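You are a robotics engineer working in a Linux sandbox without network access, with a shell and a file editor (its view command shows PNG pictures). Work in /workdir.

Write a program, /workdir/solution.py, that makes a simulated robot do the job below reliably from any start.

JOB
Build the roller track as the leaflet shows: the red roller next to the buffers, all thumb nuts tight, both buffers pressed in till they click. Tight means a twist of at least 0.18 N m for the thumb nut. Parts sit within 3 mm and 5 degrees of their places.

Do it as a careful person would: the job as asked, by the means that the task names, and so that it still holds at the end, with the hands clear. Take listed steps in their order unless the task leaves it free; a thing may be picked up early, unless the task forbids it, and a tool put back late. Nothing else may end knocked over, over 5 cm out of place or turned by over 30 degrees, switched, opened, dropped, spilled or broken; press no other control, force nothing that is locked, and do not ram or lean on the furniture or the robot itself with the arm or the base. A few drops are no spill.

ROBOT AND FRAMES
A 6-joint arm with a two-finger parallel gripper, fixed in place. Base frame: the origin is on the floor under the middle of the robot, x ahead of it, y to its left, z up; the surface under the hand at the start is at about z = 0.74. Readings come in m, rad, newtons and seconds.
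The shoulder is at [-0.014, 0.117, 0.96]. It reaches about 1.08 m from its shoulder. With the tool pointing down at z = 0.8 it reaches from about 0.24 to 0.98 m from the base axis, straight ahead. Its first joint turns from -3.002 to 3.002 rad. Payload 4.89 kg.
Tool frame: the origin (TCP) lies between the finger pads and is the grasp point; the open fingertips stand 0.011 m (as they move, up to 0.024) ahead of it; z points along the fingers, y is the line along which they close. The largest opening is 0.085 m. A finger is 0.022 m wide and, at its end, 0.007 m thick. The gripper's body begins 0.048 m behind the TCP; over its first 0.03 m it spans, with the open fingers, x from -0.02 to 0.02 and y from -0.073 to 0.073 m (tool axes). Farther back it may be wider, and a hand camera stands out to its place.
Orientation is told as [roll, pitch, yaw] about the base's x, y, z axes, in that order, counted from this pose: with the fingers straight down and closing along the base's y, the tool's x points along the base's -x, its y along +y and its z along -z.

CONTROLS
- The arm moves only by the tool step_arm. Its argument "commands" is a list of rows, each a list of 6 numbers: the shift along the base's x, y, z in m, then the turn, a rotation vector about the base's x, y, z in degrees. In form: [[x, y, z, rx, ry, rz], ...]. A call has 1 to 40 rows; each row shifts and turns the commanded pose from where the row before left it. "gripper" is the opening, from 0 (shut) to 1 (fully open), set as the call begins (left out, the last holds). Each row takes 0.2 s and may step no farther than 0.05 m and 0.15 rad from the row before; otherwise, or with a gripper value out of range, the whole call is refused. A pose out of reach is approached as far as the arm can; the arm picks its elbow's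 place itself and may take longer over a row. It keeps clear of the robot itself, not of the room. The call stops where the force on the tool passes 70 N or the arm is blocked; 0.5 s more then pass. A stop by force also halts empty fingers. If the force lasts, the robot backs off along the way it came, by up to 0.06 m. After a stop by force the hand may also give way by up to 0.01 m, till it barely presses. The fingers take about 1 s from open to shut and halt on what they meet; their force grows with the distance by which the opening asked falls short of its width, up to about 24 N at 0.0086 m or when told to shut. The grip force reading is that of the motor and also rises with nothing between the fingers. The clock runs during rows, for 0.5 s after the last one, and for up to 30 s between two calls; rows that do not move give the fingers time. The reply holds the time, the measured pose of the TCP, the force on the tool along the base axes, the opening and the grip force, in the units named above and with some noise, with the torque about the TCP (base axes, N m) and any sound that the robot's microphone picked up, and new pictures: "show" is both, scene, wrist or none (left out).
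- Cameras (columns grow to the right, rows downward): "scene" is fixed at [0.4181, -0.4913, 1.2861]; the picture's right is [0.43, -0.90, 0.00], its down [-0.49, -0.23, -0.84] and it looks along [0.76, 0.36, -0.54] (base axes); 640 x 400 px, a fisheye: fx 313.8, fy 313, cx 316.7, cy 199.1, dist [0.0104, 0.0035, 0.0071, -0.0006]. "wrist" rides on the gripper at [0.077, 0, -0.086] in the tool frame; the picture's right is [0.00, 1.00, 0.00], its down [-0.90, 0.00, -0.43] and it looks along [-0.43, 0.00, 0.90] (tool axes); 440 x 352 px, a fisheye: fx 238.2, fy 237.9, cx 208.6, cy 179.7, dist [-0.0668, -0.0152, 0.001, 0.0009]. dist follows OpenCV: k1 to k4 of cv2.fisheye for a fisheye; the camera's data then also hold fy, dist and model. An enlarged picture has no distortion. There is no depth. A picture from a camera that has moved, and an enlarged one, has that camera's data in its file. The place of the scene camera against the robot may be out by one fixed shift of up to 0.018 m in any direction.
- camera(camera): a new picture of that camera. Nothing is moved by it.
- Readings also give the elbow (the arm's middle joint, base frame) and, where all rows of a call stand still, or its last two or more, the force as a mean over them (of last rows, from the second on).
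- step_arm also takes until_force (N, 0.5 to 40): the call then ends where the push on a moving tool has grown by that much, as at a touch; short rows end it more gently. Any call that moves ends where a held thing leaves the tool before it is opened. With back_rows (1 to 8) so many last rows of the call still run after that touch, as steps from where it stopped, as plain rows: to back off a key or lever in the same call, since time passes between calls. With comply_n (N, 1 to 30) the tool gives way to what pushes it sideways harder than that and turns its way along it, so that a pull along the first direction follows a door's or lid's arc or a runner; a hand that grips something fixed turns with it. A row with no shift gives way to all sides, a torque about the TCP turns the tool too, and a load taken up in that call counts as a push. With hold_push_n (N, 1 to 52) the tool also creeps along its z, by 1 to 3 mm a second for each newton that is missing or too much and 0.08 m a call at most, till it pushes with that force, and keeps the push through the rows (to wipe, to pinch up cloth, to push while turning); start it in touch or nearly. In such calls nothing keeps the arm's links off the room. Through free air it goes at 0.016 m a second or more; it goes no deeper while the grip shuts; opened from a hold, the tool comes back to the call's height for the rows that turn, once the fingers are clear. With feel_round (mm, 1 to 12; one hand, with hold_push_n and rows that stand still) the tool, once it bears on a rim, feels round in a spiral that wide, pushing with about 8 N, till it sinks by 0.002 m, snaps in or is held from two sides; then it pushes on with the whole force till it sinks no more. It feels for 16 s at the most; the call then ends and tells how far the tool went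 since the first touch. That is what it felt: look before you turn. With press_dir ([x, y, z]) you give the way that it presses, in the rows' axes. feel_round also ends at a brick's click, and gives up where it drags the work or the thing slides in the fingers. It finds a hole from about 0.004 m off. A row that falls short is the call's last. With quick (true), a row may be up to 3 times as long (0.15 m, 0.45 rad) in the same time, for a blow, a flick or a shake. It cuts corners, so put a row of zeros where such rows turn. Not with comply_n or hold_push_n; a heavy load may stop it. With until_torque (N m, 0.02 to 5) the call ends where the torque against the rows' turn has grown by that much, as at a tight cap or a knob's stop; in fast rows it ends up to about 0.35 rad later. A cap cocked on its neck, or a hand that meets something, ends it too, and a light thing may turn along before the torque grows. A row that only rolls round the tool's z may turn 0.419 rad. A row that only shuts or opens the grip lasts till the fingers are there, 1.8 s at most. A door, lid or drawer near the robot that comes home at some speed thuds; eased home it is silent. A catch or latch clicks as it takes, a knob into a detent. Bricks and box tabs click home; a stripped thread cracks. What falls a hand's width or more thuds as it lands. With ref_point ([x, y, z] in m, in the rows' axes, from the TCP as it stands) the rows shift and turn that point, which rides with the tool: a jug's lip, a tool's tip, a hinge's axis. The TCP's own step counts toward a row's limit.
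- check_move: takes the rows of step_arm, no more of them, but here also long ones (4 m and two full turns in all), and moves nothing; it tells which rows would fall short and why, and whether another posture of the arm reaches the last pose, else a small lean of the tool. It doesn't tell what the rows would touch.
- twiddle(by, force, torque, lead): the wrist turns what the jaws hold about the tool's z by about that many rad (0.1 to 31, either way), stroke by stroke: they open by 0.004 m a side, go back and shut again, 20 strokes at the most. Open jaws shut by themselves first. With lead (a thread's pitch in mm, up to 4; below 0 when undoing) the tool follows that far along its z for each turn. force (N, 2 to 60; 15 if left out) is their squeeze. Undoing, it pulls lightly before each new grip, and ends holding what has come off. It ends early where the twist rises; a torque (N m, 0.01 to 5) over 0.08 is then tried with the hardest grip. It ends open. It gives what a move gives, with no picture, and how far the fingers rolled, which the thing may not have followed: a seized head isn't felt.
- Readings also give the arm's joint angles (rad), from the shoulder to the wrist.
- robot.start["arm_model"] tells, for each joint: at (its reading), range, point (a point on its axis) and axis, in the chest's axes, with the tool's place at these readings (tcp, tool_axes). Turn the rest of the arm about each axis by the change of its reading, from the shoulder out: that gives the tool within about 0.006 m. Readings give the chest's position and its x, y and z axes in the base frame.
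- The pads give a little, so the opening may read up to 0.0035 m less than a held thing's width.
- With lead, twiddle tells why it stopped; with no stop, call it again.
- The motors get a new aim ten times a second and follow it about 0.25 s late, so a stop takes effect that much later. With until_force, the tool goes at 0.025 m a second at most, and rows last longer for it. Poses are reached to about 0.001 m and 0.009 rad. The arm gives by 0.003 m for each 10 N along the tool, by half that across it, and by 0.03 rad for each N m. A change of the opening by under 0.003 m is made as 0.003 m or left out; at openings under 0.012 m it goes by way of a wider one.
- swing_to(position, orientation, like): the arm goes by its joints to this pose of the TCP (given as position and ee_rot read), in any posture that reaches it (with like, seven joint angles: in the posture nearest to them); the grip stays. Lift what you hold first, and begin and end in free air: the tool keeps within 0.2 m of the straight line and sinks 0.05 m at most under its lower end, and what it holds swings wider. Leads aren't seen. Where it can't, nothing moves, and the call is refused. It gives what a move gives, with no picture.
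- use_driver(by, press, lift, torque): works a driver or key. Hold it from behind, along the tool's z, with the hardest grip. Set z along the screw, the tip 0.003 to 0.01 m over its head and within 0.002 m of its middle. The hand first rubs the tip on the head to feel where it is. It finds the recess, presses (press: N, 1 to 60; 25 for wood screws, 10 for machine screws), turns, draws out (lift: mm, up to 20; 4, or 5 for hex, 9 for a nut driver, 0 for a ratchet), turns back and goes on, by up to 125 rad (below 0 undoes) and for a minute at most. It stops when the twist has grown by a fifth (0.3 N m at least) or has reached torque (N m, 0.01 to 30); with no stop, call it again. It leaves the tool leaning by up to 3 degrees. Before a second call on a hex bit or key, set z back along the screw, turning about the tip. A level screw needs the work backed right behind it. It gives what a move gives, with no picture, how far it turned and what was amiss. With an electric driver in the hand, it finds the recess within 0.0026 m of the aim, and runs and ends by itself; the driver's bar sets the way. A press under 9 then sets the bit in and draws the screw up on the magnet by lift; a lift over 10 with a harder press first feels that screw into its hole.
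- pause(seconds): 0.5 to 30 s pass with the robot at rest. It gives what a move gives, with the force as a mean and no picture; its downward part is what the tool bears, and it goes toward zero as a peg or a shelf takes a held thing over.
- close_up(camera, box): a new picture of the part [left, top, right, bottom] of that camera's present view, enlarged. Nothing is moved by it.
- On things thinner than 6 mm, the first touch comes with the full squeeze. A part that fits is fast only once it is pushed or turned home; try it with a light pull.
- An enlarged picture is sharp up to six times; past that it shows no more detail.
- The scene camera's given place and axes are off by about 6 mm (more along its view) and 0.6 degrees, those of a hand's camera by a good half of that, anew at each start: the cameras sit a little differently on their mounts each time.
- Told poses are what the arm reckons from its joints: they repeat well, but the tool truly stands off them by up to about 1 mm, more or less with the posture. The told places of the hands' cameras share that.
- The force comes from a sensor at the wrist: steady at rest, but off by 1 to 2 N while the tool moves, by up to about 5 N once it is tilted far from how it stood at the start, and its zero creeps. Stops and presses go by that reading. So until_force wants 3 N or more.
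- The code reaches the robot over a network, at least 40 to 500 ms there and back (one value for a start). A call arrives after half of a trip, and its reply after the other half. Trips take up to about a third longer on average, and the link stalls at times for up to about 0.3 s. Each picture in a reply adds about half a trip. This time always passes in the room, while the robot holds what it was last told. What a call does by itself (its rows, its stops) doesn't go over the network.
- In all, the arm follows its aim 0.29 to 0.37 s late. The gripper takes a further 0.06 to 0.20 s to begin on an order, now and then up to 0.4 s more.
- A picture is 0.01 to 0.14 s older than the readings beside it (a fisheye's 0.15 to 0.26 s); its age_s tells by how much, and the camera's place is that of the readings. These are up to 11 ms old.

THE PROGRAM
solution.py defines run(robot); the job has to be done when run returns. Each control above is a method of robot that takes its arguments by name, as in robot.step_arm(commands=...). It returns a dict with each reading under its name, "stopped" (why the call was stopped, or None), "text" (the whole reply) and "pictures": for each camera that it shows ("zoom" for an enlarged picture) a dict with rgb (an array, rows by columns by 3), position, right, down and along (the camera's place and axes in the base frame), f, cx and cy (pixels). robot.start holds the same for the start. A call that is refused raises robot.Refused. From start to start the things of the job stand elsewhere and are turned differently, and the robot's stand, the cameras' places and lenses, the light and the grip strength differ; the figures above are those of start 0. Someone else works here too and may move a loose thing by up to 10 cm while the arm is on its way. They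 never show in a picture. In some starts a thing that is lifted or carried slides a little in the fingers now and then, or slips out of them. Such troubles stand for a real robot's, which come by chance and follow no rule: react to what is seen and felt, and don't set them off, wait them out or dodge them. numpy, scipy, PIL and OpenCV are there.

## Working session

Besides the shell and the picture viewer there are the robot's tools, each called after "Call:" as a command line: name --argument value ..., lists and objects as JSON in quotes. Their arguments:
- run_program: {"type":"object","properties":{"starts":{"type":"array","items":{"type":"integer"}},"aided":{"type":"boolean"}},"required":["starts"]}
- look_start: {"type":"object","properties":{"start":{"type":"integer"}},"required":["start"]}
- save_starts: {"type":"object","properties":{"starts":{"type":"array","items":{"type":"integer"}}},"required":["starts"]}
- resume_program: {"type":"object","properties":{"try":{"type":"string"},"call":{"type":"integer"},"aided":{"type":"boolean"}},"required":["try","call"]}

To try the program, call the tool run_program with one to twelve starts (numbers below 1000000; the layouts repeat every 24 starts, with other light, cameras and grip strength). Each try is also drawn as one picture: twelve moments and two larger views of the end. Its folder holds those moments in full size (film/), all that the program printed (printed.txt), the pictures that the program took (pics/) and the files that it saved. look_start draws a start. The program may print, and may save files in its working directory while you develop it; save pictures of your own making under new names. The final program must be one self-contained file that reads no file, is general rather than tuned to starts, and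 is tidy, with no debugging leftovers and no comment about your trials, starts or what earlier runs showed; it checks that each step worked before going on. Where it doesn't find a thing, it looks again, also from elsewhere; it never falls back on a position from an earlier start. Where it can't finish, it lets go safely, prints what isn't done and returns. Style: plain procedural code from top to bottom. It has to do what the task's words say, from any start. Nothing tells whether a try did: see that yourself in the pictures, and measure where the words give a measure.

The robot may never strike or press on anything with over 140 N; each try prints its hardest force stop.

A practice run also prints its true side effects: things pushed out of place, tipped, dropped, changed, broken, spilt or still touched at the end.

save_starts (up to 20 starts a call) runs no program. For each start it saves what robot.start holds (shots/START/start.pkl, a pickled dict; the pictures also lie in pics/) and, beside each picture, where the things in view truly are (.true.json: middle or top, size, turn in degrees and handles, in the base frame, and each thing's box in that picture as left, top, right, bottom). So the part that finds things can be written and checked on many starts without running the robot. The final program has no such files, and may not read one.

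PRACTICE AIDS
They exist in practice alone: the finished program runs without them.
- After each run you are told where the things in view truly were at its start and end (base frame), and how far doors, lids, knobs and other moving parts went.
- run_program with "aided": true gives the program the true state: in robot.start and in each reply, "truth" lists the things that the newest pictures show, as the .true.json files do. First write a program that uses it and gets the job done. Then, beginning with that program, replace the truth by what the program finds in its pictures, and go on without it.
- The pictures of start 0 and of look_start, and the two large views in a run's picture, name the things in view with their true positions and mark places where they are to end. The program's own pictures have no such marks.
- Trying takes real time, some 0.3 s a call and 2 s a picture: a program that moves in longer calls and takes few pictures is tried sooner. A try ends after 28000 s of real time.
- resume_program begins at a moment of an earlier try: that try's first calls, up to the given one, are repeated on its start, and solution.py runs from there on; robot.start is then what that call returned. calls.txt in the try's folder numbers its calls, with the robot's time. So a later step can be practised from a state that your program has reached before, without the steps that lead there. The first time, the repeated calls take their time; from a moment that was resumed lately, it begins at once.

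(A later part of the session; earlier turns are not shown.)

```bash
cd /workdir && cat src/d_plan.py
```

```text
# ---------------------------------------------------------------- keeping clear of things

def footprint(points, margin=0.0):
    """The cells of the map under a convex body."""
    mask = np.zeros(MAP_SHAPE, np.uint8)
    hull = cv2.convexHull(to_cells(points)[:, ::-1].astype(np.int32))
    cv2.fillConvexPoly(mask, hull, 1)
    if margin:
        cv2.polylines(mask, [hull], True, 1, int(2 * margin / CELL))
    return mask > 0


def distance_to(mask):
    return cv2.distanceTransform((~mask).astype(np.uint8), cv2.DIST_L2, 5) * CELL


def carve(job, view):
    """Lowers the map wherever the camera sees through to the mat or to something known to be low."""
    floor = np.ones(view.rgb.shape[:2], np.float32)
    for colour, height in (('blue', 0.045), ('red', 0.045), ('wood', 0.031), ('yellow', 0.016), ('mat', 0.0)):
        floor[has_colour(view.rgb, colour) > 0.5] = height
    floor[clear_pixels(job, view) == 0] = 1
    floor[[0, -1]] = floor[:, [0, -1]] = 1
    floor = cv2.dilate(floor, np.ones((2, 2)))
    ground = map_points(job.table)
    near = job.bench & (np.linalg.norm(ground[..., :2] - view.told[:2, 3], axis=-1) < 0.55)
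    for level in LEVELS:
        cells = near & (job.heights > level)
        pixels = np.rint(project(job, view, ground[cells] + [0, 0, level])).astype(int)
        column, row = np.clip(pixels, 0, np.array(floor.shape[::-1]) - 1).T
        job.heights[cells] = np.where(floor[row, column] <= level, level, job.heights[cells])


def assembly(job, parts_count=False):
    """The frame with the parts that sit in it. Unless they count too, these only hide some of its outline."""
    bodies = [(step.seat, *step.kind.pieces[0]) for step in job.steps if step.done]
    fitted = [(colour if parts_count else None, apply(seat, body)) for seat, colour, body in bodies]
    return SimpleNamespace(pieces=FRAME.pieces + fitted, rims=[])


def measure_room(job, ignore=None):
    """For each level, how far every cell is from anything higher; the body ignore doesn't count."""
    heights = job.heights.copy()
    bodies = [] if job.leaflet is None else [apply(job.leaflet, piece) for _, piece in LEAFLET.pieces]
    if bodies:
        heights[footprint(bodies[0], 0.01)] = 0
    if job.frame is not None:
        heights[footprint(apply(job.frame, corners(FRAME)), 0.006)] = 0
        bodies += [apply(job.frame, piece) for _, piece in assembly(job).pieces]
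        bodies += [apply(job.frame, lathe('z', [(STUD_TOP, 0.004)], (x, y, 0), 8))
                   for x in (-STUD_X, STUD_X) for y in (-STUD_Y, STUD_Y)]
    if ignore is not None:
        heights[footprint(ignore, 0.005)] = 0
    for body in bodies:
        under = footprint(body)
        heights[under] = np.maximum(heights[under], body[:, 2].max() - job.table)
    job.room = np.stack([np.minimum(distance_to(heights > level), 0.3) - distance_to(heights <= level)
                         for level in LEVELS])


def room_at(job, points, headroom=0.0):
    level = np.searchsorted(LEVELS, points[:, 2] - job.table - headroom, 'right') - 1
    return job.room[(np.maximum(level, 0), *to_cells(points).T)]


def crowding(job, tool, pieces):
    """How near the arm and the hand's pieces come to things: 0 is clear, 1 a touch, inf out of reach."""
    arm = posture(job, tool)
    if arm.spare < 0:
        return np.inf
    forearm = np.linspace(arm.joints[2], job.shoulder, 12)[1:4] + [0, 0, 0.015]
    balls = [((np.vstack([arm.joints, forearm])[:, None] + WRIST_BALL).reshape(-1, 3), 0.025)]
    total = 0.0
    for points, margin in balls + [(apply(tool, cloud), margin) for cloud, margin in pieces]:
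        lowest = points[:, 2].min() - job.table
        if lowest < 0.0012:
            return np.inf
        gap = min(room_at(job, points, margin / 2).min(), 2 * lowest)
        total += np.clip(1 - gap / margin, 0, 2.5) ** 2
    return total


def load_points(job):
    """Points all over the held part, in the tool's axes."""
    low, high = corners(job.held.kind).min(0), corners(job.held.kind).max(0)
    slices = [box((x, *low[1:]), (x, *high[1:])) for x in np.linspace(low[0], high[0], 13)]
    return apply(job.held.place, np.vstack(slices))


def travel(job, goal):
    """Goes to a pose by the lowest and shortest way that is clear. Returns why it was stopped, or None."""
    pieces = hand_pieces(job.width) + ([(load_points(job), 0.015)] if job.held else [])
    routes = []
    for height in (0.0, 0.15, 0.23, 0.37):
        for radius in (1.2, 0.72, 0.56):
            z = max(job.table + height, job.tool[2, 3], goal[2, 3]) if height else None
            stops = [job.tool, *(waypoint(job, end, z, radius) for end in (job.tool, goal) if height), goal]
            path = [m for first, last in zip(stops, stops[1:]) for m in sweep(job, first, last)]
            cost = 0.02 * len(path) + 2 * height
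            if not routes or cost < min(routes)[0]:
                routes.append((cost + sum(min(crowding(job, m, pieces), 100) for m in path), len(routes), path))
    return move(job, min(routes)[2])


def waypoint(job, end, z, radius):
    """The pose end at the height z, drawn in to the radius, or farther if the arm's reach asks for it."""
    bearing, distance = polar(job, end[:3, 3])
    for distance in min(distance, radius) - np.arange(0, 0.3, 0.02):
        stop = pose(from_polar(job, bearing, distance, z), end[:3, :3])
        if np.linalg.norm(posture(job, stop).joints[2] - job.shoulder) < ARM_LENGTH - 0.005:
            break
    return stop


def go_and_look(job, point, unlike=None, distances=(0.32, 0.42), yaws=None):
    """Takes a picture of a point from a free place that has it in sight, and from another side than the view unlike."""
    bearing, _ = polar(job, point)
    pieces = hand_pieces(job.width) + ([(load_points(job), 0.015)] if job.held else [])
    choices = []
    for yaw in bearing + np.radians([-60, -30, 0, 30, 60]) if yaws is None else yaws:
        for tilt in np.radians([0, 12, 24, 36]):
            for distance in distances:
                tool = viewing_pose(job, point, yaw, tilt, distance)
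                sight = unit(apply(tool, job.eye) - point)
                hidden = room_at(job, point + np.outer(np.arange(0.07, 0.3, 0.02), sight)) < 0.012
                cost = crowding(job, tool, pieces) + 0.3 * hidden.sum() + tilt + 2 * distance
                cost += 0.05 * abs(posture(job, tool).angles[3] - posture(job, job.tool).angles[3])
                if unlike is not None:
                    cost += 10 * max(0.33 - np.linalg.norm(sight - unit(unlike.told[:3, 3] - point)), 0)
                choices.append((cost, len(choices), tool))
    travel(job, min(choices)[2])
    return snap(job)


# ---------------------------------------------------------------- looking over the bench

def survey(job):
    """Takes pictures all over the mat, from other places each time, and never leaves the space above it."""
    shift = (0.0, 0.5, 0.25, 0.75)[job.surveys % 4]
    job.surveys += 1
    stations = [hand_pose(from_polar(job, bearing, radius, job.table + 0.37), bearing, tilt)
                for radius, tilt in ((0.53 - 0.12 * shift, 0.15 - 0.2 * shift), (0.78 - 0.05 * shift, 0.24))
                for bearing in np.radians(20 * (np.arange(-5, 6) + shift))]
    ground = map_points(job.table)
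    views = [snap(job)]
    while True:
        mat = cv2.erode((mosaic(job, views[-1:], 'mat', ground) > 0.7).astype(np.uint8), np.ones((9, 9))) > 0
        job.bench = footprint(ground[mat | job.bench])
        inside = distance_to(~job.bench)
        ahead = [(np.linalg.norm(tool[:3, 3] - job.tool[:3, 3]), i) for i, tool in enumerate(stations)
                 if inside[tuple(to_cells(tool[:3, 3]))] > 0.08]
        if not ahead:
            break
        travel(job, stations.pop(min(ahead)[1]))
        views.append(snap(job))
    job.views = views
    draw_map(job)


def draw_map(job):
    """Works out from the survey how high things may stand on each cell, and where the leaflet is."""
    job.heights = np.where(job.bench, LEVELS[-1], np.minimum(1.5 * distance_to(job.bench), LEVELS[-1]))
    job.heights[~job.bench & (np.linalg.norm(map_points(0)[..., :2] - job.shoulder[:2], axis=-1) < 0.5)] = 0
    for view in job.views:
        carve(job, view)
    leaflets = search(job, LEAFLET, job.views, least=0.55)
    job.leaflet = leaflets[0][1] if leaflets else job.leaflet
    job.leads = {}
    measure_room(job)


def find_frame(job):
    """Finds the frame, and calibrates the wrist camera on it from several sides. Returns whether that worked."""
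    for _ in range(3):
        survey(job)
        for _, spot in search(job, FRAME, job.views, least=0.55)[:1]:
            job.frame = raised(spot, -FRAME.height)
            if look_at_frame(job, rough=True) and calibrate(job):
                draw_map(job)
                return True
    return False


def calibrate(job):
    """Fits the camera's place on the hand and the bench's height, and tells the frame's ends apart."""
    middle = apply(job.frame, [0, 0, 0.02])
    bearing, _ = polar(job, middle)
    views = []
    for yaw, tilt, distance, aside in ((80, 0, 0.31, -0.3), (80, 10, 0.2, 0), (0, 25, 0.31, 0), (0, 0, 0.42, 0.3),
                                       (-80, 25, 0.31, -0.2), (-100, 0, 0.2, 0), (-160, -10, 0.31, 0)):
        tool = viewing_pose(job, middle, bearing + np.radians(yaw), np.radians(tilt), distance, aside)
        if crowding(job, tool, hand_pieces(job.width)) < 1:
            travel(job, tool)
            views.append(snap(job))
    if len(views) < 3:
        return False
    job.frame, _ = fit(job, assembly(job), job.frame, views, (0.02, 0.02, 0.01, 0, 0, 0.1), 0.012, calibrate=True)
    if abs(job.frame[2, 3] - job.table) < 0.005:
        job.frame[2, 3] = job.table
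    job.frame, share = fit(job, assembly(job), job.frame, views, FLAT, 0.004, calibrate=True)
    if share < 0.4:
        job.mount = np.eye(4)
        return False
    job.table = job.frame[2, 3]
    if socket_contrast(job, views, -SOCKET_X) > socket_contrast(job, views, SOCKET_X):
        job.frame = job.frame @ about('z', np.pi)
    return True


def socket_contrast(job, views, x):
    """How much darker the places for two sockets in the frame's end bar at x look than the bar beside them."""
    points = apply(job.frame, [[[x, side * y, SOCKET_Z] for side in (-1, 1)] for y in (SOCKET_Y, 0.65 * SOCKET_Y)])
    total = 0.0
    for view in views:
        pixels = project(job, view, points)
        socket, bar = sample(view.rgb.sum(-1), pixels) + 0.01
        total += (sample(clear_pixels(job, view), pixels).min(0) * (1 - socket / bar)).sum()
    return total


def look_at_frame(job, rough=False):
    """Measures where the frame stands now, looking around for it if it has been moved. Returns the view or None."""
    for distance in (0.3, 0.42, 0.32, 0.36):
        measure_room(job)
        yaws = np.arctan2(job.frame[1, 0], job.frame[0, 0]) + np.array([-0.5, 0.5]) * np.pi
        view = go_and_look(job, apply(job.frame, [0, 0, 0.02]), distances=[distance], yaws=yaws)
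        load = load_points(job) if job.held else None
        freedom = (0.02, 0.02, 0.01 * rough, 0, 0, 0.1)
        place, share = fit(job, assembly(job), job.frame, [view], freedom, load=load)
        spots = search(job, FRAME, [view], job.frame[:3, 3], 0.16, 0.1) if share < 0.6 else []
        for _, spot in spots[:1]:
            guess = raised(spot, -FRAME.height) @ about('z', np.pi * (spot[:2, 0] @ job.frame[:2, 0] < 0))
            place, share = max((place, share), fit(job, assembly(job), guess, [view], freedom, load=load),
                               key=lambda result: result[1])
        if share > 0.45:
            shift = np.linalg.norm(place[:2, 3] - job.frame[:2, 3])
            job.frame = pose([*place[:2, 3], job.table], place[:3, :3])
            if shift < 0.02:
                measure_room(job)
                return view
    return None


def may_be_loose(job, kind, place):
    """Whether a find is on the bench, and neither a drawing on the leaflet nor a part that is already fitted."""
    if job.leaflet is not None and (np.abs(apply(inverse(job.leaflet), place[:3, 3])[:2]) < (0.21, 0.097)).all():
        return False
    seats = [job.frame @ step.seat for step in job.steps if step.done and step.kind is kind]
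    return job.bench[tuple(to_cells(place[:3, 3]))] and all(np.linalg.norm((seat - place)[:2, 3]) > 0.015 for seat in seats)


def inspect(job, kind, point):
    """Looks from two sides for a loose part near the point. Returns its pose and how free that is, or None."""
    for _ in range(2):
        first = go_and_look(job, point)
        spots = [(np.linalg.norm(spot[:2, 3] - point[:2]) - 0.2 * score, i, spot)
                 for i, (score, spot) in enumerate(search(job, kind, [first], point, 0.14, 0.4))
                 if may_be_loose(job, kind, spot)]
        if not spots:
            return None
        spot = min(spots)[2]
        far, point = np.linalg.norm(spot[:2, 3] - point[:2]) > 0.04, spot[:3, 3]
        if not far:
            break
    around = apply(spot, corners(kind) * 1.1)
    zooms = [zoom(job, around)]
    second = go_and_look(job, point, unlike=first)
    zooms.append(zoom(job, around))
    place, share, freedom = identify(job, kind, spot, zooms)
    for view in (first, second):
        carve(job, view)
    return SimpleNamespace(kind=kind, place=place, freedom=freedom, views=zooms) if share > 0.5 else None


def find_part(job, kind):
    """Finds a loose part of a kind, those on the frame first and then the nearest. Returns it or None."""
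    for attempt in range(3):
        if attempt:
            survey(job)
        if kind.name not in job.leads:
            ranked = [(-1 if on_frame(job, spot[:3, 3]) else polar(job, spot[:3, 3])[1], score, spot[:3, 3])
                      for score, spot in search(job, kind, job.views) if may_be_loose(job, kind, spot)]
            ranked.sort(key=lambda lead: lead[0] if lead[1] > 0.55 else 3 - lead[1])
            job.leads[kind.name] = [point for _, _, point in ranked[:8]]
        leads = job.leads[kind.name]
        while leads:
            part = inspect(job, kind, leads.pop(0))
            if part:
                leads[:] = [point for point in leads if np.linalg.norm(point[:2] - part.place[:2, 3]) > 0.025]
                return part
    return None


def on_frame(job, point):
    return (np.abs(apply(inverse(job.frame), point)[:2]) < (0.185, 0.1)).all()
```

```bash
cd /workdir && cat src/e_job.py; cat dev/hook.py dev/resume.py dev/restore.py dev/ed.py dev/lg.sh
```

```text
# ---------------------------------------------------------------- picking up and putting down

def grip(width, opening, depth, tilt=0, along=0.0, yaw=0, lean=0, cost=0.0, final=False):
    """A way to hold a part that lies flat: the tool's pose in its axes, the fingers' lowest corner depth under them."""
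    tilt, yaw, lean = np.radians([tilt, yaw, lean])
    aside = 0.005 * np.clip(tilt / 0.78, -1, 1)
    bite = (depth - (0.011 - abs(aside)) * abs(np.sin(tilt)) - (opening / 2 + 0.0065) * abs(np.sin(lean))) / np.cos(tilt)
    tool = hand_pose((along, 0, 0), yaw, tilt) @ about('x', lean) @ pose((-aside, 0, bite - finger_tip(width)))
    return SimpleNamespace(tool=tool, width=width, opening=opening, cost=cost, final=final)


def grips_for(kind):
    """The ways to hold a part, and the turns that leave it looking the same. Only final grips serve for fitting it."""
    tilts = (15, -15, 28, -28, 38, -38, 45, -45, 51, -51)
    if kind is BUFFER:
        grips = [grip(0.02, opening, 0.008, -60, along, cost=cost + abs(along + 0.008) * 60, final=True)
                 for opening, cost in ((0.034, 0), (0.027, 0.4)) for along in (-0.008, -0.004)]
        for tilt in (0, *tilts):
            cost = 1.5 + abs(tilt) / 60
            grips += [grip(0.02, opening, 0.008, tilt, along, yaw, cost=cost + extra + abs(along) * 40)
                      for yaw in (0, 180) for opening, extra in ((0.034, 0), (0.027, 0.4)) for along in (0, -0.012, 0.012)]
            grips += [grip(0.02, 0.052, 0.008, tilt, 0, yaw, cost=cost + 0.8) for yaw in (25, -25, 155, -155)]
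            grips += [grip(0.057, 0.072, 0.008, tilt, 0.006, yaw, cost=cost + 1.2 + abs(abs(yaw) - 90) / 20)
                      for yaw in (90, -90, 78, -78, 102, -102)]
        return grips, [about('x', angle) for angle in np.radians(np.arange(0, 360, 15))]
    if kind is NUT:
        grips = [grip(0.0255, opening, 0.0055 if tilt else 0.0045, tilt, cost=extra + (1.5 + abs(tilt) / 60 if tilt else 0), final=not tilt)
                 for tilt in (0, *tilts) for opening, extra in ((0.04, 0), (0.033, 0.4))]
        return grips, [about('z', angle) for angle in np.radians(np.arange(0, 360, 15))]
    if kind is RAIL:
        grips = [grip(0.018, opening, 0.0055, tilt, along, 0, lean, final=not tilt and abs(lean) < 8,
                      cost=extra + 2000 * along ** 2 + abs(lean) / 5 + 2.5 * bool(tilt) + abs(tilt) / 60)
                 for along in (0, -0.012, 0.012, -0.024, 0.024) for opening, extra in ((0.032, 0), (0.025, 0.4))
                 for tilt, lean in [(0, 0), (0, 5), (0, -5), (0, 12), (0, -12)] + [(tilt, 0) for tilt in tilts[:6]]]
    else:
        grips = [grip(0.03, opening, depth, tilt, along, cost=extra + 3000 * along ** 2 + 2.5 * bool(tilt),
                      final=not tilt and abs(along) < 0.02)
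                 for opening, depth, extra in ((0.045, 0.011, 0), (0.038, 0.011, 0.5), (0.038, 0.006, 0.9))
                 for along in (0, -0.012, 0.012, -0.028, 0.028) for tilt in (0, *tilts[:6])]
    return grips, [np.eye(4), about('z', np.pi)]


def plan_grasp(job, part):
    """The best grip for a part where it lies, and the part's pose turned to suit it."""
    in_cradle = part.kind in ROLLERS and np.abs(apply(part.place, AXLE_ENDS)[:, 2] - job.table - CRADLE_Z).max() < 0.005
    measure_room(job, ignore=apply(part.place, CRADLE_BAY if in_cradle else corners(part.kind)))
    grips, turns = grips_for(part.kind)
    best = (np.inf, None, None)
    for hold in sorted(grips, key=lambda hold: hold.cost):
        pieces = hand_pieces(hold.opening)
        for turn in turns if hold.cost < best[0] else []:
            tool = part.place @ turn @ hold.tool
            if abs(tool[2, 1]) < 0.2 and tool[2, 2] < -0.45 and posture(job, raised(tool, 0.05)).spare > 0:
                cost = hold.cost + crowding(job, tool, pieces) + 0.03 * abs(posture(job, tool).angles[3])
                cost += 2 * sum(np.abs(tool - miss).max() < 0.006 + 0.1 * (np.abs(tool - miss)[:3, 3].max() < 0.006)
                                for miss in job.misses)
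                best = min(best, (cost, hold, part.place @ turn), key=lambda choice: choice[0])
    return best[1:]


def descend(job, goal, force=6.0):
    """Lowers the tool to a pose in stages, each making up for the lag of the last, and stops at a touch."""
    for height, step in ((0.014, 0.005), (0.007, 0.003), (0.0, 0.002)):
        if job.tool[2, 3] > goal[2, 3] + height + 0.002 or not height:
            stopped = move(job, [raised(goal, height)], step, until_force=force)
            if stopped:
                return stopped
    return None


def release(job, opening):
    """Opens the fingers and takes the hand up and away."""
    set_opening(job, opening)
    job.held = None
    move(job, [raised(job.tool, 0.05)], 0.02)


def still_held(job):
    """Whether the fingers still have their part; if not, it will be looked for under them."""
    if job.held and abs(job.width - job.held.width) > 0.004:
        job.leads[job.held.kind.name].insert(0, np.r_[job.tool[:2, 3], job.table + job.held.kind.height])
        job.held = None
        set_opening(job, 0.04)
    return job.held is not None


def between_pads(place):
    """A part's pose in the tool's axes once the pads have centred and squared it."""
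    pitch = as_vector(place @ pose(turn=FINGERS_DOWN))[4]
    return pose(place[:3, 3] * [1, 0, 1]) @ about('y', pitch) @ pose(turn=FINGERS_DOWN)


def pick(job, part):
    """Takes a part up, after a last look from close by. Returns whether it is in the hand."""
    kind = part.kind
    hold, place = plan_grasp(job, part)
    if hold is None:
        return False
    job.leads[kind.name].insert(0, place[:3, 3])
    set_opening(job, hold.opening)
    measure_room(job)
    travel(job, raised(place @ hold.tool, 0.05))
    view = zoom(job, apply(place, corners(kind)))
    if part.freedom is LEANING:
        place, _ = fit(job, kind, place, [view, *part.views], LEANING, 0.005)
    place, share = fit(job, kind, place, [view], FLAT if part.freedom is LEANING else part.freedom, 0.005)
    if share < 0.4:
        return False
    tool = place @ hold.tool
    if descend(job, tool):
        short = job.tool[2, 3] - tool[2, 3]
        move(job, [raised(job.tool, 0.0015)])
        if short > 0.003:
            job.misses.append(tool)
            move(job, [raised(tool, 0.05)])
            return False
    in_hand = inverse(job.tool) @ place
    set_opening(job, 0)
    if not hold.width - 0.003 < job.width < hold.width + 0.002:
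        job.misses.append(tool)
        release(job, hold.opening)
        return False
    job.leads[kind.name].pop(0)
    squared = between_pads(in_hand) if hold.final else inverse(hold.tool)
    job.held = SimpleNamespace(kind=kind, place=squared, width=job.width, opening=hold.opening, final=hold.final)
    move(job, [raised(job.tool, 0.05)], 0.012)
    return still_held(job)


def put_down(job):
    """Lays the held part on a free spot of the mat where it can be taken up again with a final grip."""
    held = job.held
    measure_room(job)
    final = next(hold for hold in grips_for(held.kind)[0] if hold.final)
    height = -corners(held.kind)[:, 2].min()
    spots = map_points(job.table + height)[::12, ::12].reshape(-1, 3)
    radii = np.linalg.norm(spots[:, :2] - job.shoulder[:2], axis=1)
    costs = 2 * np.abs(radii - 0.62) + np.linalg.norm(spots - job.tool[:3, 3], axis=1)
    costs += 40 * np.maximum(0.08 - room_at(job, spots, height), 0)
    costs += 5 * np.array([on_frame(job, spot) for spot in spots]) + 5 * ~job.bench[::12, ::12].ravel()
    pieces, again = hand_pieces(held.opening), hand_pieces(final.opening)
    outline_points = apply(inverse(held.place), load_points(job))
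    best = (np.inf, None)
    for i in np.argsort(costs)[:60]:
        for yaw in np.radians(np.arange(0, 360, 20)) if costs[i] < best[0] else []:
            place = pose(spots[i]) @ about('z', yaw)
            tool = place @ inverse(held.place)
            cost = costs[i] + crowding(job, raised(tool, 0.004), pieces)
            cost += 100 * max(0.04 - room_at(job, apply(place, outline_points), 1).min(), 0)
            cost += min(crowding(job, place @ final.tool, again), 3 + 20 * (held.kind is BUFFER))
            best = min(best, (cost, place), key=lambda choice: choice[0])
    tool = best[1] @ inverse(held.place)
    travel(job, raised(tool, 0.05))
    if still_held(job):
        descend(job, raised(tool, -0.006), 4.0)
        move(job, [raised(job.tool, 0.0012)])
        release(job, held.opening)
        job.leads[held.kind.name].insert(0, best[1][:3, 3])
        job.heights[footprint(apply(best[1], corners(held.kind)))] = 2 * height


# ---------------------------------------------------------------- fitting the parts

def measure_load(job):
    """Looks how the part sits in the fingers now. Returns whether it was made out."""
    held = job.held
    points = load_points(job)
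    view = zoom(job, apply(job.tool, points[points[:, 0] > -0.03]))
    guess = job.tool @ held.place
    place, share = fit(job, held.kind, guess, [view], (0.01, 0.001, 0, 0, 0, 0.003 * (held.kind is not NUT)), 0.004)
    fit(job, held.kind, guess, [view], (0.01, 0.001, 0.01, 0, 0.1, 0.003 * (held.kind is not NUT)), 0.008)
    if share > 0.5:
        held.place = between_pads(inverse(job.tool) @ place)
    return share > 0.5


def frame_in_place(job, seat):
    """Whether the view past the held part shows the frame where it was."""
    place, share = fit(job, assembly(job, parts_count=True), job.frame, [snap(job)], (0.003, 0.003, 0, 0, 0, 0.01),
                       0.004, load=load_points(job))
    return share > 0.35 and np.linalg.norm(((place - job.frame) @ seat)[:2, 3]) < 0.002


def hover(job, step, height):
    """Brings the held part over its seat and measures it there. Returns the tool's pose for seating it, or None."""
    held = job.held
    for measured in (False, True):
        measure_room(job)
        pieces = hand_pieces(job.width + 0.008)
        choices = []
        for turn in grips_for(step.kind)[1]:
            tool = job.frame @ step.seat @ turn @ inverse(held.place)
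            arm = posture(job, tool)
            cost = crowding(job, tool, pieces) + 0.05 * abs(arm.angles[3] - posture(job, job.tool).angles[3])
            choices.append((cost + 10 * (arm.spare < 0.03), len(choices), step.seat @ turn, tool))
        _, _, seat, tool = min(choices)
        travel(job, raised(tool, height + 0.025))
        move(job, [raised(tool, height)], 0.01, until_force=8.0)
        if not still_held(job):
            return None
        if measured or frame_in_place(job, seat):
            return job.frame @ seat @ inverse(held.place) if measure_load(job) else None
        move(job, [raised(job.tool, 0.03)])
        if not look_at_frame(job):
            return None


def lower_home(job, step, height, slack, feel=0):
    """Lowers the held part till it is within slack of its seat; with feel, it feels round for the hole if need be."""
    for _ in range(3):
        tool = hover(job, step, height)
        if tool is None:
            return False
        descend(job, raised(tool, -0.007))
        if feel and job.tool[2, 3] > tool[2, 3] + slack:
            note(job, job.robot.step_arm(commands=[STILL] * 3, hold_push_n=8, feel_round=feel, press_dir=[0, 0, -1]))
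        if still_held(job) and job.tool[2, 3] < tool[2, 3] + slack:
            return True
        move(job, [raised(job.tool, height + 0.02)], 0.012)
        if not still_held(job) or not look_at_frame(job):
            return False
    return False


def fit_roller(job, step):
    if lower_home(job, step, 0.03, 0.003):
        release(job, 0.039)
        return True
    return False


def fit_rail(job, step):
    if lower_home(job, step, 0.04, 0.008, feel=3):
        release(job, 0.027)
        return True
    return False


def fit_nut(job, step):
    started = SimpleNamespace(kind=NUT, seat=raised(step.seat, 0.0055))
    if not lower_home(job, started, 0.025, 0.002, feel=3):
        return False
    job.held = None
    tight = False
    for _ in range(6):
        reply = note(job, job.robot.twiddle(by=31, force=15, torque=0.26, lead=1.0))
        tight = 'rose to the torque' in reply['text']
        if tight or 'nothing' in reply['text']:
            break
    release(job, 0.04)
    return tight


def fit_buffer(job, step):
    tool = hover(job, step, 0.025)
    if tool is None:
        return False
    descend(job, raised(tool, -0.004))
    print('buffer stop', (job.tool - tool)[:3, 3].round(4))
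    for force in (5, 5, 5, 5, 5, 5):
        reply = note(job, job.robot.step_arm(commands=[[0, 0, -0.001, 0, 0, 0]] * 3 + [STILL] * 3, until_force=force))
        print('buffer push', (job.tool - tool)[:3, 3].round(4), reply['contact_force'], reply['torque'], reply['text'][-150:] if 'click' in reply['text'] else '')
        if reply['contact_force'][2] > 35:
            break
    release(job, 0.03)
    return True


def check_seat(job, step):
    """Looks at the frame, and whether the step's part sits in its place."""
    view = look_at_frame(job)
    if view is None:
        return False
    seat = job.frame @ step.seat
    kind = step.kind
    freedom = (0.005, 0.005, 0, 0, 0, 0.05) if kind is not BUFFER else (0, 0.005, 0.005, 0, 0, 0)
    place, share = fit(job, kind, seat, [zoom(job, apply(seat, corners(kind)))], freedom, 0.004)
    return share > 0.4 and np.linalg.norm((place - seat)[:3, 3]) < 0.004


def list_steps():
    """The leaflet's steps in their order, each with its part's pose in the frame's axes."""
    steps = [(STEEL_ROLLER if x < SLOT_X[-1] else RED_ROLLER, fit_roller, pose((x, 0, SLOT_Z), (0, 0, np.pi / 2)))
             for x in SLOT_X]
    steps += [(RAIL, fit_rail, pose((0, y, RAIL_Z))) for y in (-STUD_Y, STUD_Y)]
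    steps += [(NUT, fit_nut, pose((x, y, RAIL_Z + 0.016))) for y in (-STUD_Y, STUD_Y) for x in (-STUD_X, STUD_X)]
    steps += [(BUFFER, fit_buffer, pose((SOCKET_X, y, SOCKET_Z + 0.0228), (0, np.pi / 2, 0)))
              for y in (-SOCKET_Y, SOCKET_Y)]
    return [SimpleNamespace(kind=kind, fit=fit_part, seat=seat, done=False) for kind, fit_part, seat in steps]


def do_step(job, step):
    """Finds a part, fits it and checks it, trying again as long as that makes sense."""
    job.misses = []
    for _ in range(8):
        part = find_part(job, step.kind)
        if part is None:
            return
        if not pick(job, part):
            continue
        if job.held.final and step.fit(job, step):
            step.done = True
            step.done = check_seat(job, step)
            if step.done:
                return
            job.leads[step.kind.name].insert(0, (job.frame @ step.seat)[:3, 3])
        elif still_held(job):
            put_down(job)


def begin(robot):
    start = robot.start
    job = SimpleNamespace(robot=robot, shoulder=np.add(start['chest position'], start['arm_model']['point'][0]),
                          table=0.74, mount=np.eye(4), gain=None, held=None, frame=None, leaflet=None, surveys=0,
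                          bench=np.zeros(MAP_SHAPE, bool), heights=np.zeros(MAP_SHAPE), steps=list_steps())
    note(job, start)
    job.lens = snap(job)
    measure_room(job)
    return job


def run(robot):
    job = begin(robot)
    if find_frame(job):
        for step in job.steps:
            do_step(job, step)
            if not step.done:
                break
    move(job, [raised(job.tool, 0.02)])
    missing = [step.kind.name for step in job.steps if not step.done]
    print('Not done: ' + ', '.join(missing) if missing else 'The roller track is built.')


# ======== development logging (not part of the final program)
import pickle, time, traceback
np.set_printoptions(precision=2, suppress=True, linewidth=220)
_LOG = open('log.txt', 'w'); _S = dict(n=0, clock=0, fits=[], truth={}, calls=0)
def _w(*a): print('%6.1f c%d' % (_S['clock'], _S['calls']), *a, file=_LOG); _LOG.flush()
def _vec(m): v = as_vector(m); return np.r_[v[:3] * 1e3, np.degrees(v[3:])]
def _wrap(name, after):
    f = globals()[name]
    def g(*a, **k):
        r = f(*a, **k); after(r, *a, **k); return r
    globals()[name] = g
_KN = {'stopped', 'text', 'clock', 'position', 'ee_rot', 'contact_force', 'torque', 'grip_width', 'gripper_force', 'joint angles', 'elbow', 'chest position', 'chest axes', 'truth', 'pictures', 'arm_model', 'mean force', "joints allow a turn about the tool's z of"}
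def _note(r, job, reply):
    _S['clock'] = reply['clock']; _S['job'] = job
    extra = {k: v for k, v in reply.items() if k not in _KN and 'stopped' not in k}
    odd = [l for l in reply['text'].split('\n') if ':' not in l and l.strip()]
    if reply['stopped'] or extra or odd: _w('   reply', (reply['stopped'] or '').replace("the force on the tool changed by as much as was asked; the commanded pose now lies on the row's line, as far along as the tool got", 'FORCE')[:150], extra, odd, reply['position'], reply['contact_force'], reply['grip_width'])
_wrap('note', _note)
def _view(r, job, picture): _S['n'] += 1; r.n = _S['calls']; r.raw = picture['rgb']
_wrap('make_view', _view)
def _fit(r, job, kind, guess, views, freedom, reach=0.008, calibrate=False, load=None):
    who = traceback.extract_stack()[-3].name
    _w('  fit', len(_S['fits']), who, getattr(kind, 'name', 'assembly'), 'share %.2f' % r[1], 'moved', _vec(inverse(guess) @ r[0]), 'at', r[0][:3, 3] * 1e3, *(['mount', _vec(job.mount)] if calibrate else []))
    _S['fits'].append(dict(who=who, kind=getattr(kind, 'name', None) or kind.pieces, guess=guess, place=r[0], share=r[1], freedom=freedom, reach=reach, load=load, mount=job.mount, table=job.table, views=[v.n for v in views]))
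    for v in views: _S.setdefault('views', {})[v.n] = {k: x for k, x in vars(v).items() if k not in ('rgb', 'raw')}
_wrap('fit', _fit)
_wrap('search', lambda r, job, kind, views, *a, **k: _w('  search', kind.name, len(views), ' '.join('%.2f@%.3f,%.3f' % (s, *p[:2, 3]) for s, p in r[:8])))
def _grasp(r, job, part):
    h, p = r
    if h is None: return _w('  no grasp')
    t = p @ h.tool
    _w('  grasp cost %.2f crowd %.2f open %.0f final %s tilt %.0f r %.3f spare %.3f' % (h.cost, crowding(job, t, hand_pieces(h.opening)), h.opening * 1e3, h.final, np.degrees(np.arccos(min(1, -t[2, 2]))), polar(job, p[:3, 3])[1], posture(job, t).spare), _vec(h.tool @ pose(turn=FINGERS_DOWN)))
_wrap('plan_grasp', _grasp)
_wrap('descend', lambda r, job, goal, *a: _w('  descend', bool(r), 'off', (job.tool - goal)[:3, 3] * 1e3, _vec(inverse(goal) @ job.tool)[3:]))
_wrap('set_opening', lambda r, job, w: w == 0 and _w('  shut', job.width))
_wrap('pick', lambda r, job, part: _w(' pick', part.kind.name, r, job.width))
for _n in ('put_down', 'survey', 'lower_home', 'check_seat', 'find_frame'): _wrap(_n, lambda r, job, *a, _n=_n, **k: _w(' ' + _n, r))
_wrap('do_step', lambda r, job, step: _w('STEP', step.kind.name, step.done))
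class _Robot:
    def __init__(s, r): s.r = r; s.start = r.start; s.Refused = r.Refused
    def __getattr__(s, n):
        def f(**k):
            _S['calls'] += 1; r = getattr(s.r, n)(**k)
            if r.get('truth') and r.get('pictures'): _S['last_truth'] = r['truth']
            return r
        return f
_run = run
def run(robot):
    try: _run(_Robot(robot))
    finally:
        job = _S['job']
        pickle.dump(dict(ncalls=_S['calls'], fits=_S['fits'], views=_S.get('views'), gain=job.gain, heights=job.heights.astype(np.float16), frame=job.frame, leaflet=job.leaflet, bench=job.bench, table=job.table), open('dev.pkl', 'wb'))
def _truth(r, job, picture): pass
def _true_near(job, kind, point):
    name = {'buffer': 'rubber buffer'}.get(kind.name, kind.name)
    c = [t for t in _S.get('last_truth') or [] if t['name'] == name]
    return min(c, key=lambda t: np.linalg.norm(np.array(t['centre']) - point)) if c else None
def _ml(r, job):
    if not job.held: return
    p = job.tool @ job.held.place; t = _true_near(job, job.held.kind, p[:3, 3])
    if t: _w('   true-est in tool axes', job.tool[:3, :3].T @ (np.array(t['centre']) - p[:3, 3]) * 1e3, 'yaw', t['yaw'], 'tilt', t['tilt'], t['foot_top_z'])
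_wrap('measure_load', _ml)
def _save(r, job, step):
    if _S.get('saved_survey') != job.surveys:
        _S['saved_survey'] = job.surveys
        pickle.dump([{k: (x.astype(np.float16) if k == 'rgb' else x) for k, x in vars(v).items() if k != 'raw'} for v in job.views], open('views%d.pkl' % job.surveys, 'wb'))
    st = {k: getattr(job, k) for k in ('gain', 'eye', 'mount', 'frame', 'table', 'leaflet', 'bench', 'leads', 'surveys')}
    st['heights'] = job.heights.astype(np.float32); st['done'] = [s.done for s in job.steps]
    import zlib; open('state%d.pkl' % sum(st['done']), 'wb').write(zlib.compress(pickle.dumps(st), 1))
_wrap('do_step', _save)
def find_frame(job):
    R = pickle.load(open('/workdir/runs/%s/dev.pkl' % _FROM, 'rb'))
    job.gain = R['gain']; job.mount = R['fits'][2]['mount']; job.frame = R['frame']; job.table = R['table']; job.leaflet = R['leaflet']
    job.heights = R['heights'].astype(float); job.bench = R['bench']
    for step in job.steps[:_DONE]: step.done = True
    measure_room(job); set_opening(job, 0.085); travel(job, hand_pose((0.5, 0, 1.1), 0))
    job.lens = snap(job); survey(job); look_at_frame(job); calibrate(job); _save(0, job, 0)
    return True
_do_step = do_step
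def do_step(job, step):
    if not step.done: _do_step(job, step)
def find_frame(job):
    import zlib
    st = pickle.loads(zlib.decompress(open('/workdir/runs/%s/state%d.pkl' % (_FROM, _DONE), 'rb').read()))
    for step, d in zip(job.steps, st.pop('done')): step.done = d
    vars(job).update(st); job.heights = np.round(job.heights.astype(float), 4)
    job.views = [SimpleNamespace(**{**v, 'rgb': v['rgb'].astype(np.float32)}) for v in pickle.load(open('/workdir/runs/%s/views%d.pkl' % (_FROM, job.surveys), 'rb'))]
    job.lens = snap(job); measure_room(job); job.misses = []
    return True
_do_step = do_step
def do_step(job, step):
    if not step.done: _do_step(job, step)
def sub(f,a,b,n=1):
    p='/workdir/src/'+[x for x in __import__('os').listdir('/workdir/src') if x.startswith(f)][0]; s=open(p).read()
    assert s.count(a)>=1,('missing',a[:60]); assert n==0 or s.count(a)==n,('count',s.count(a),a[:60])
    open(p,'w').write(s.replace(a,b))
def func(f,name,new):
    import re
    p='/workdir/src/'+[x for x in __import__('os').listdir('/workdir/src') if x.startswith(f)][0]; s=open(p).read()
    m=re.search(r'^def %s\(.*?(?=^\n\n|\Z)'%name,s,re.S|re.M); assert m,name
    open(p,'w').write(s[:m.start()]+new.strip('\n')+'\n'+s[m.end():])
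#!/bin/sh
# usage: lg.sh run  -> compact log
sed -e 's/the force on the tool changed by as much as was asked; the commanded pose now lies on the row.s line, as far along as the tool got/FORCE/' -e 's/  */ /g' -e 's/\[ /[/g' -e 's/ \]/]/g' -e 's/{} \[\] //' -e 's/-0\. /0 /g' -e 's/ 0\. / 0 /g' /workdir/runs/$1*/log.txt | cut -c1-${2:-170}
```

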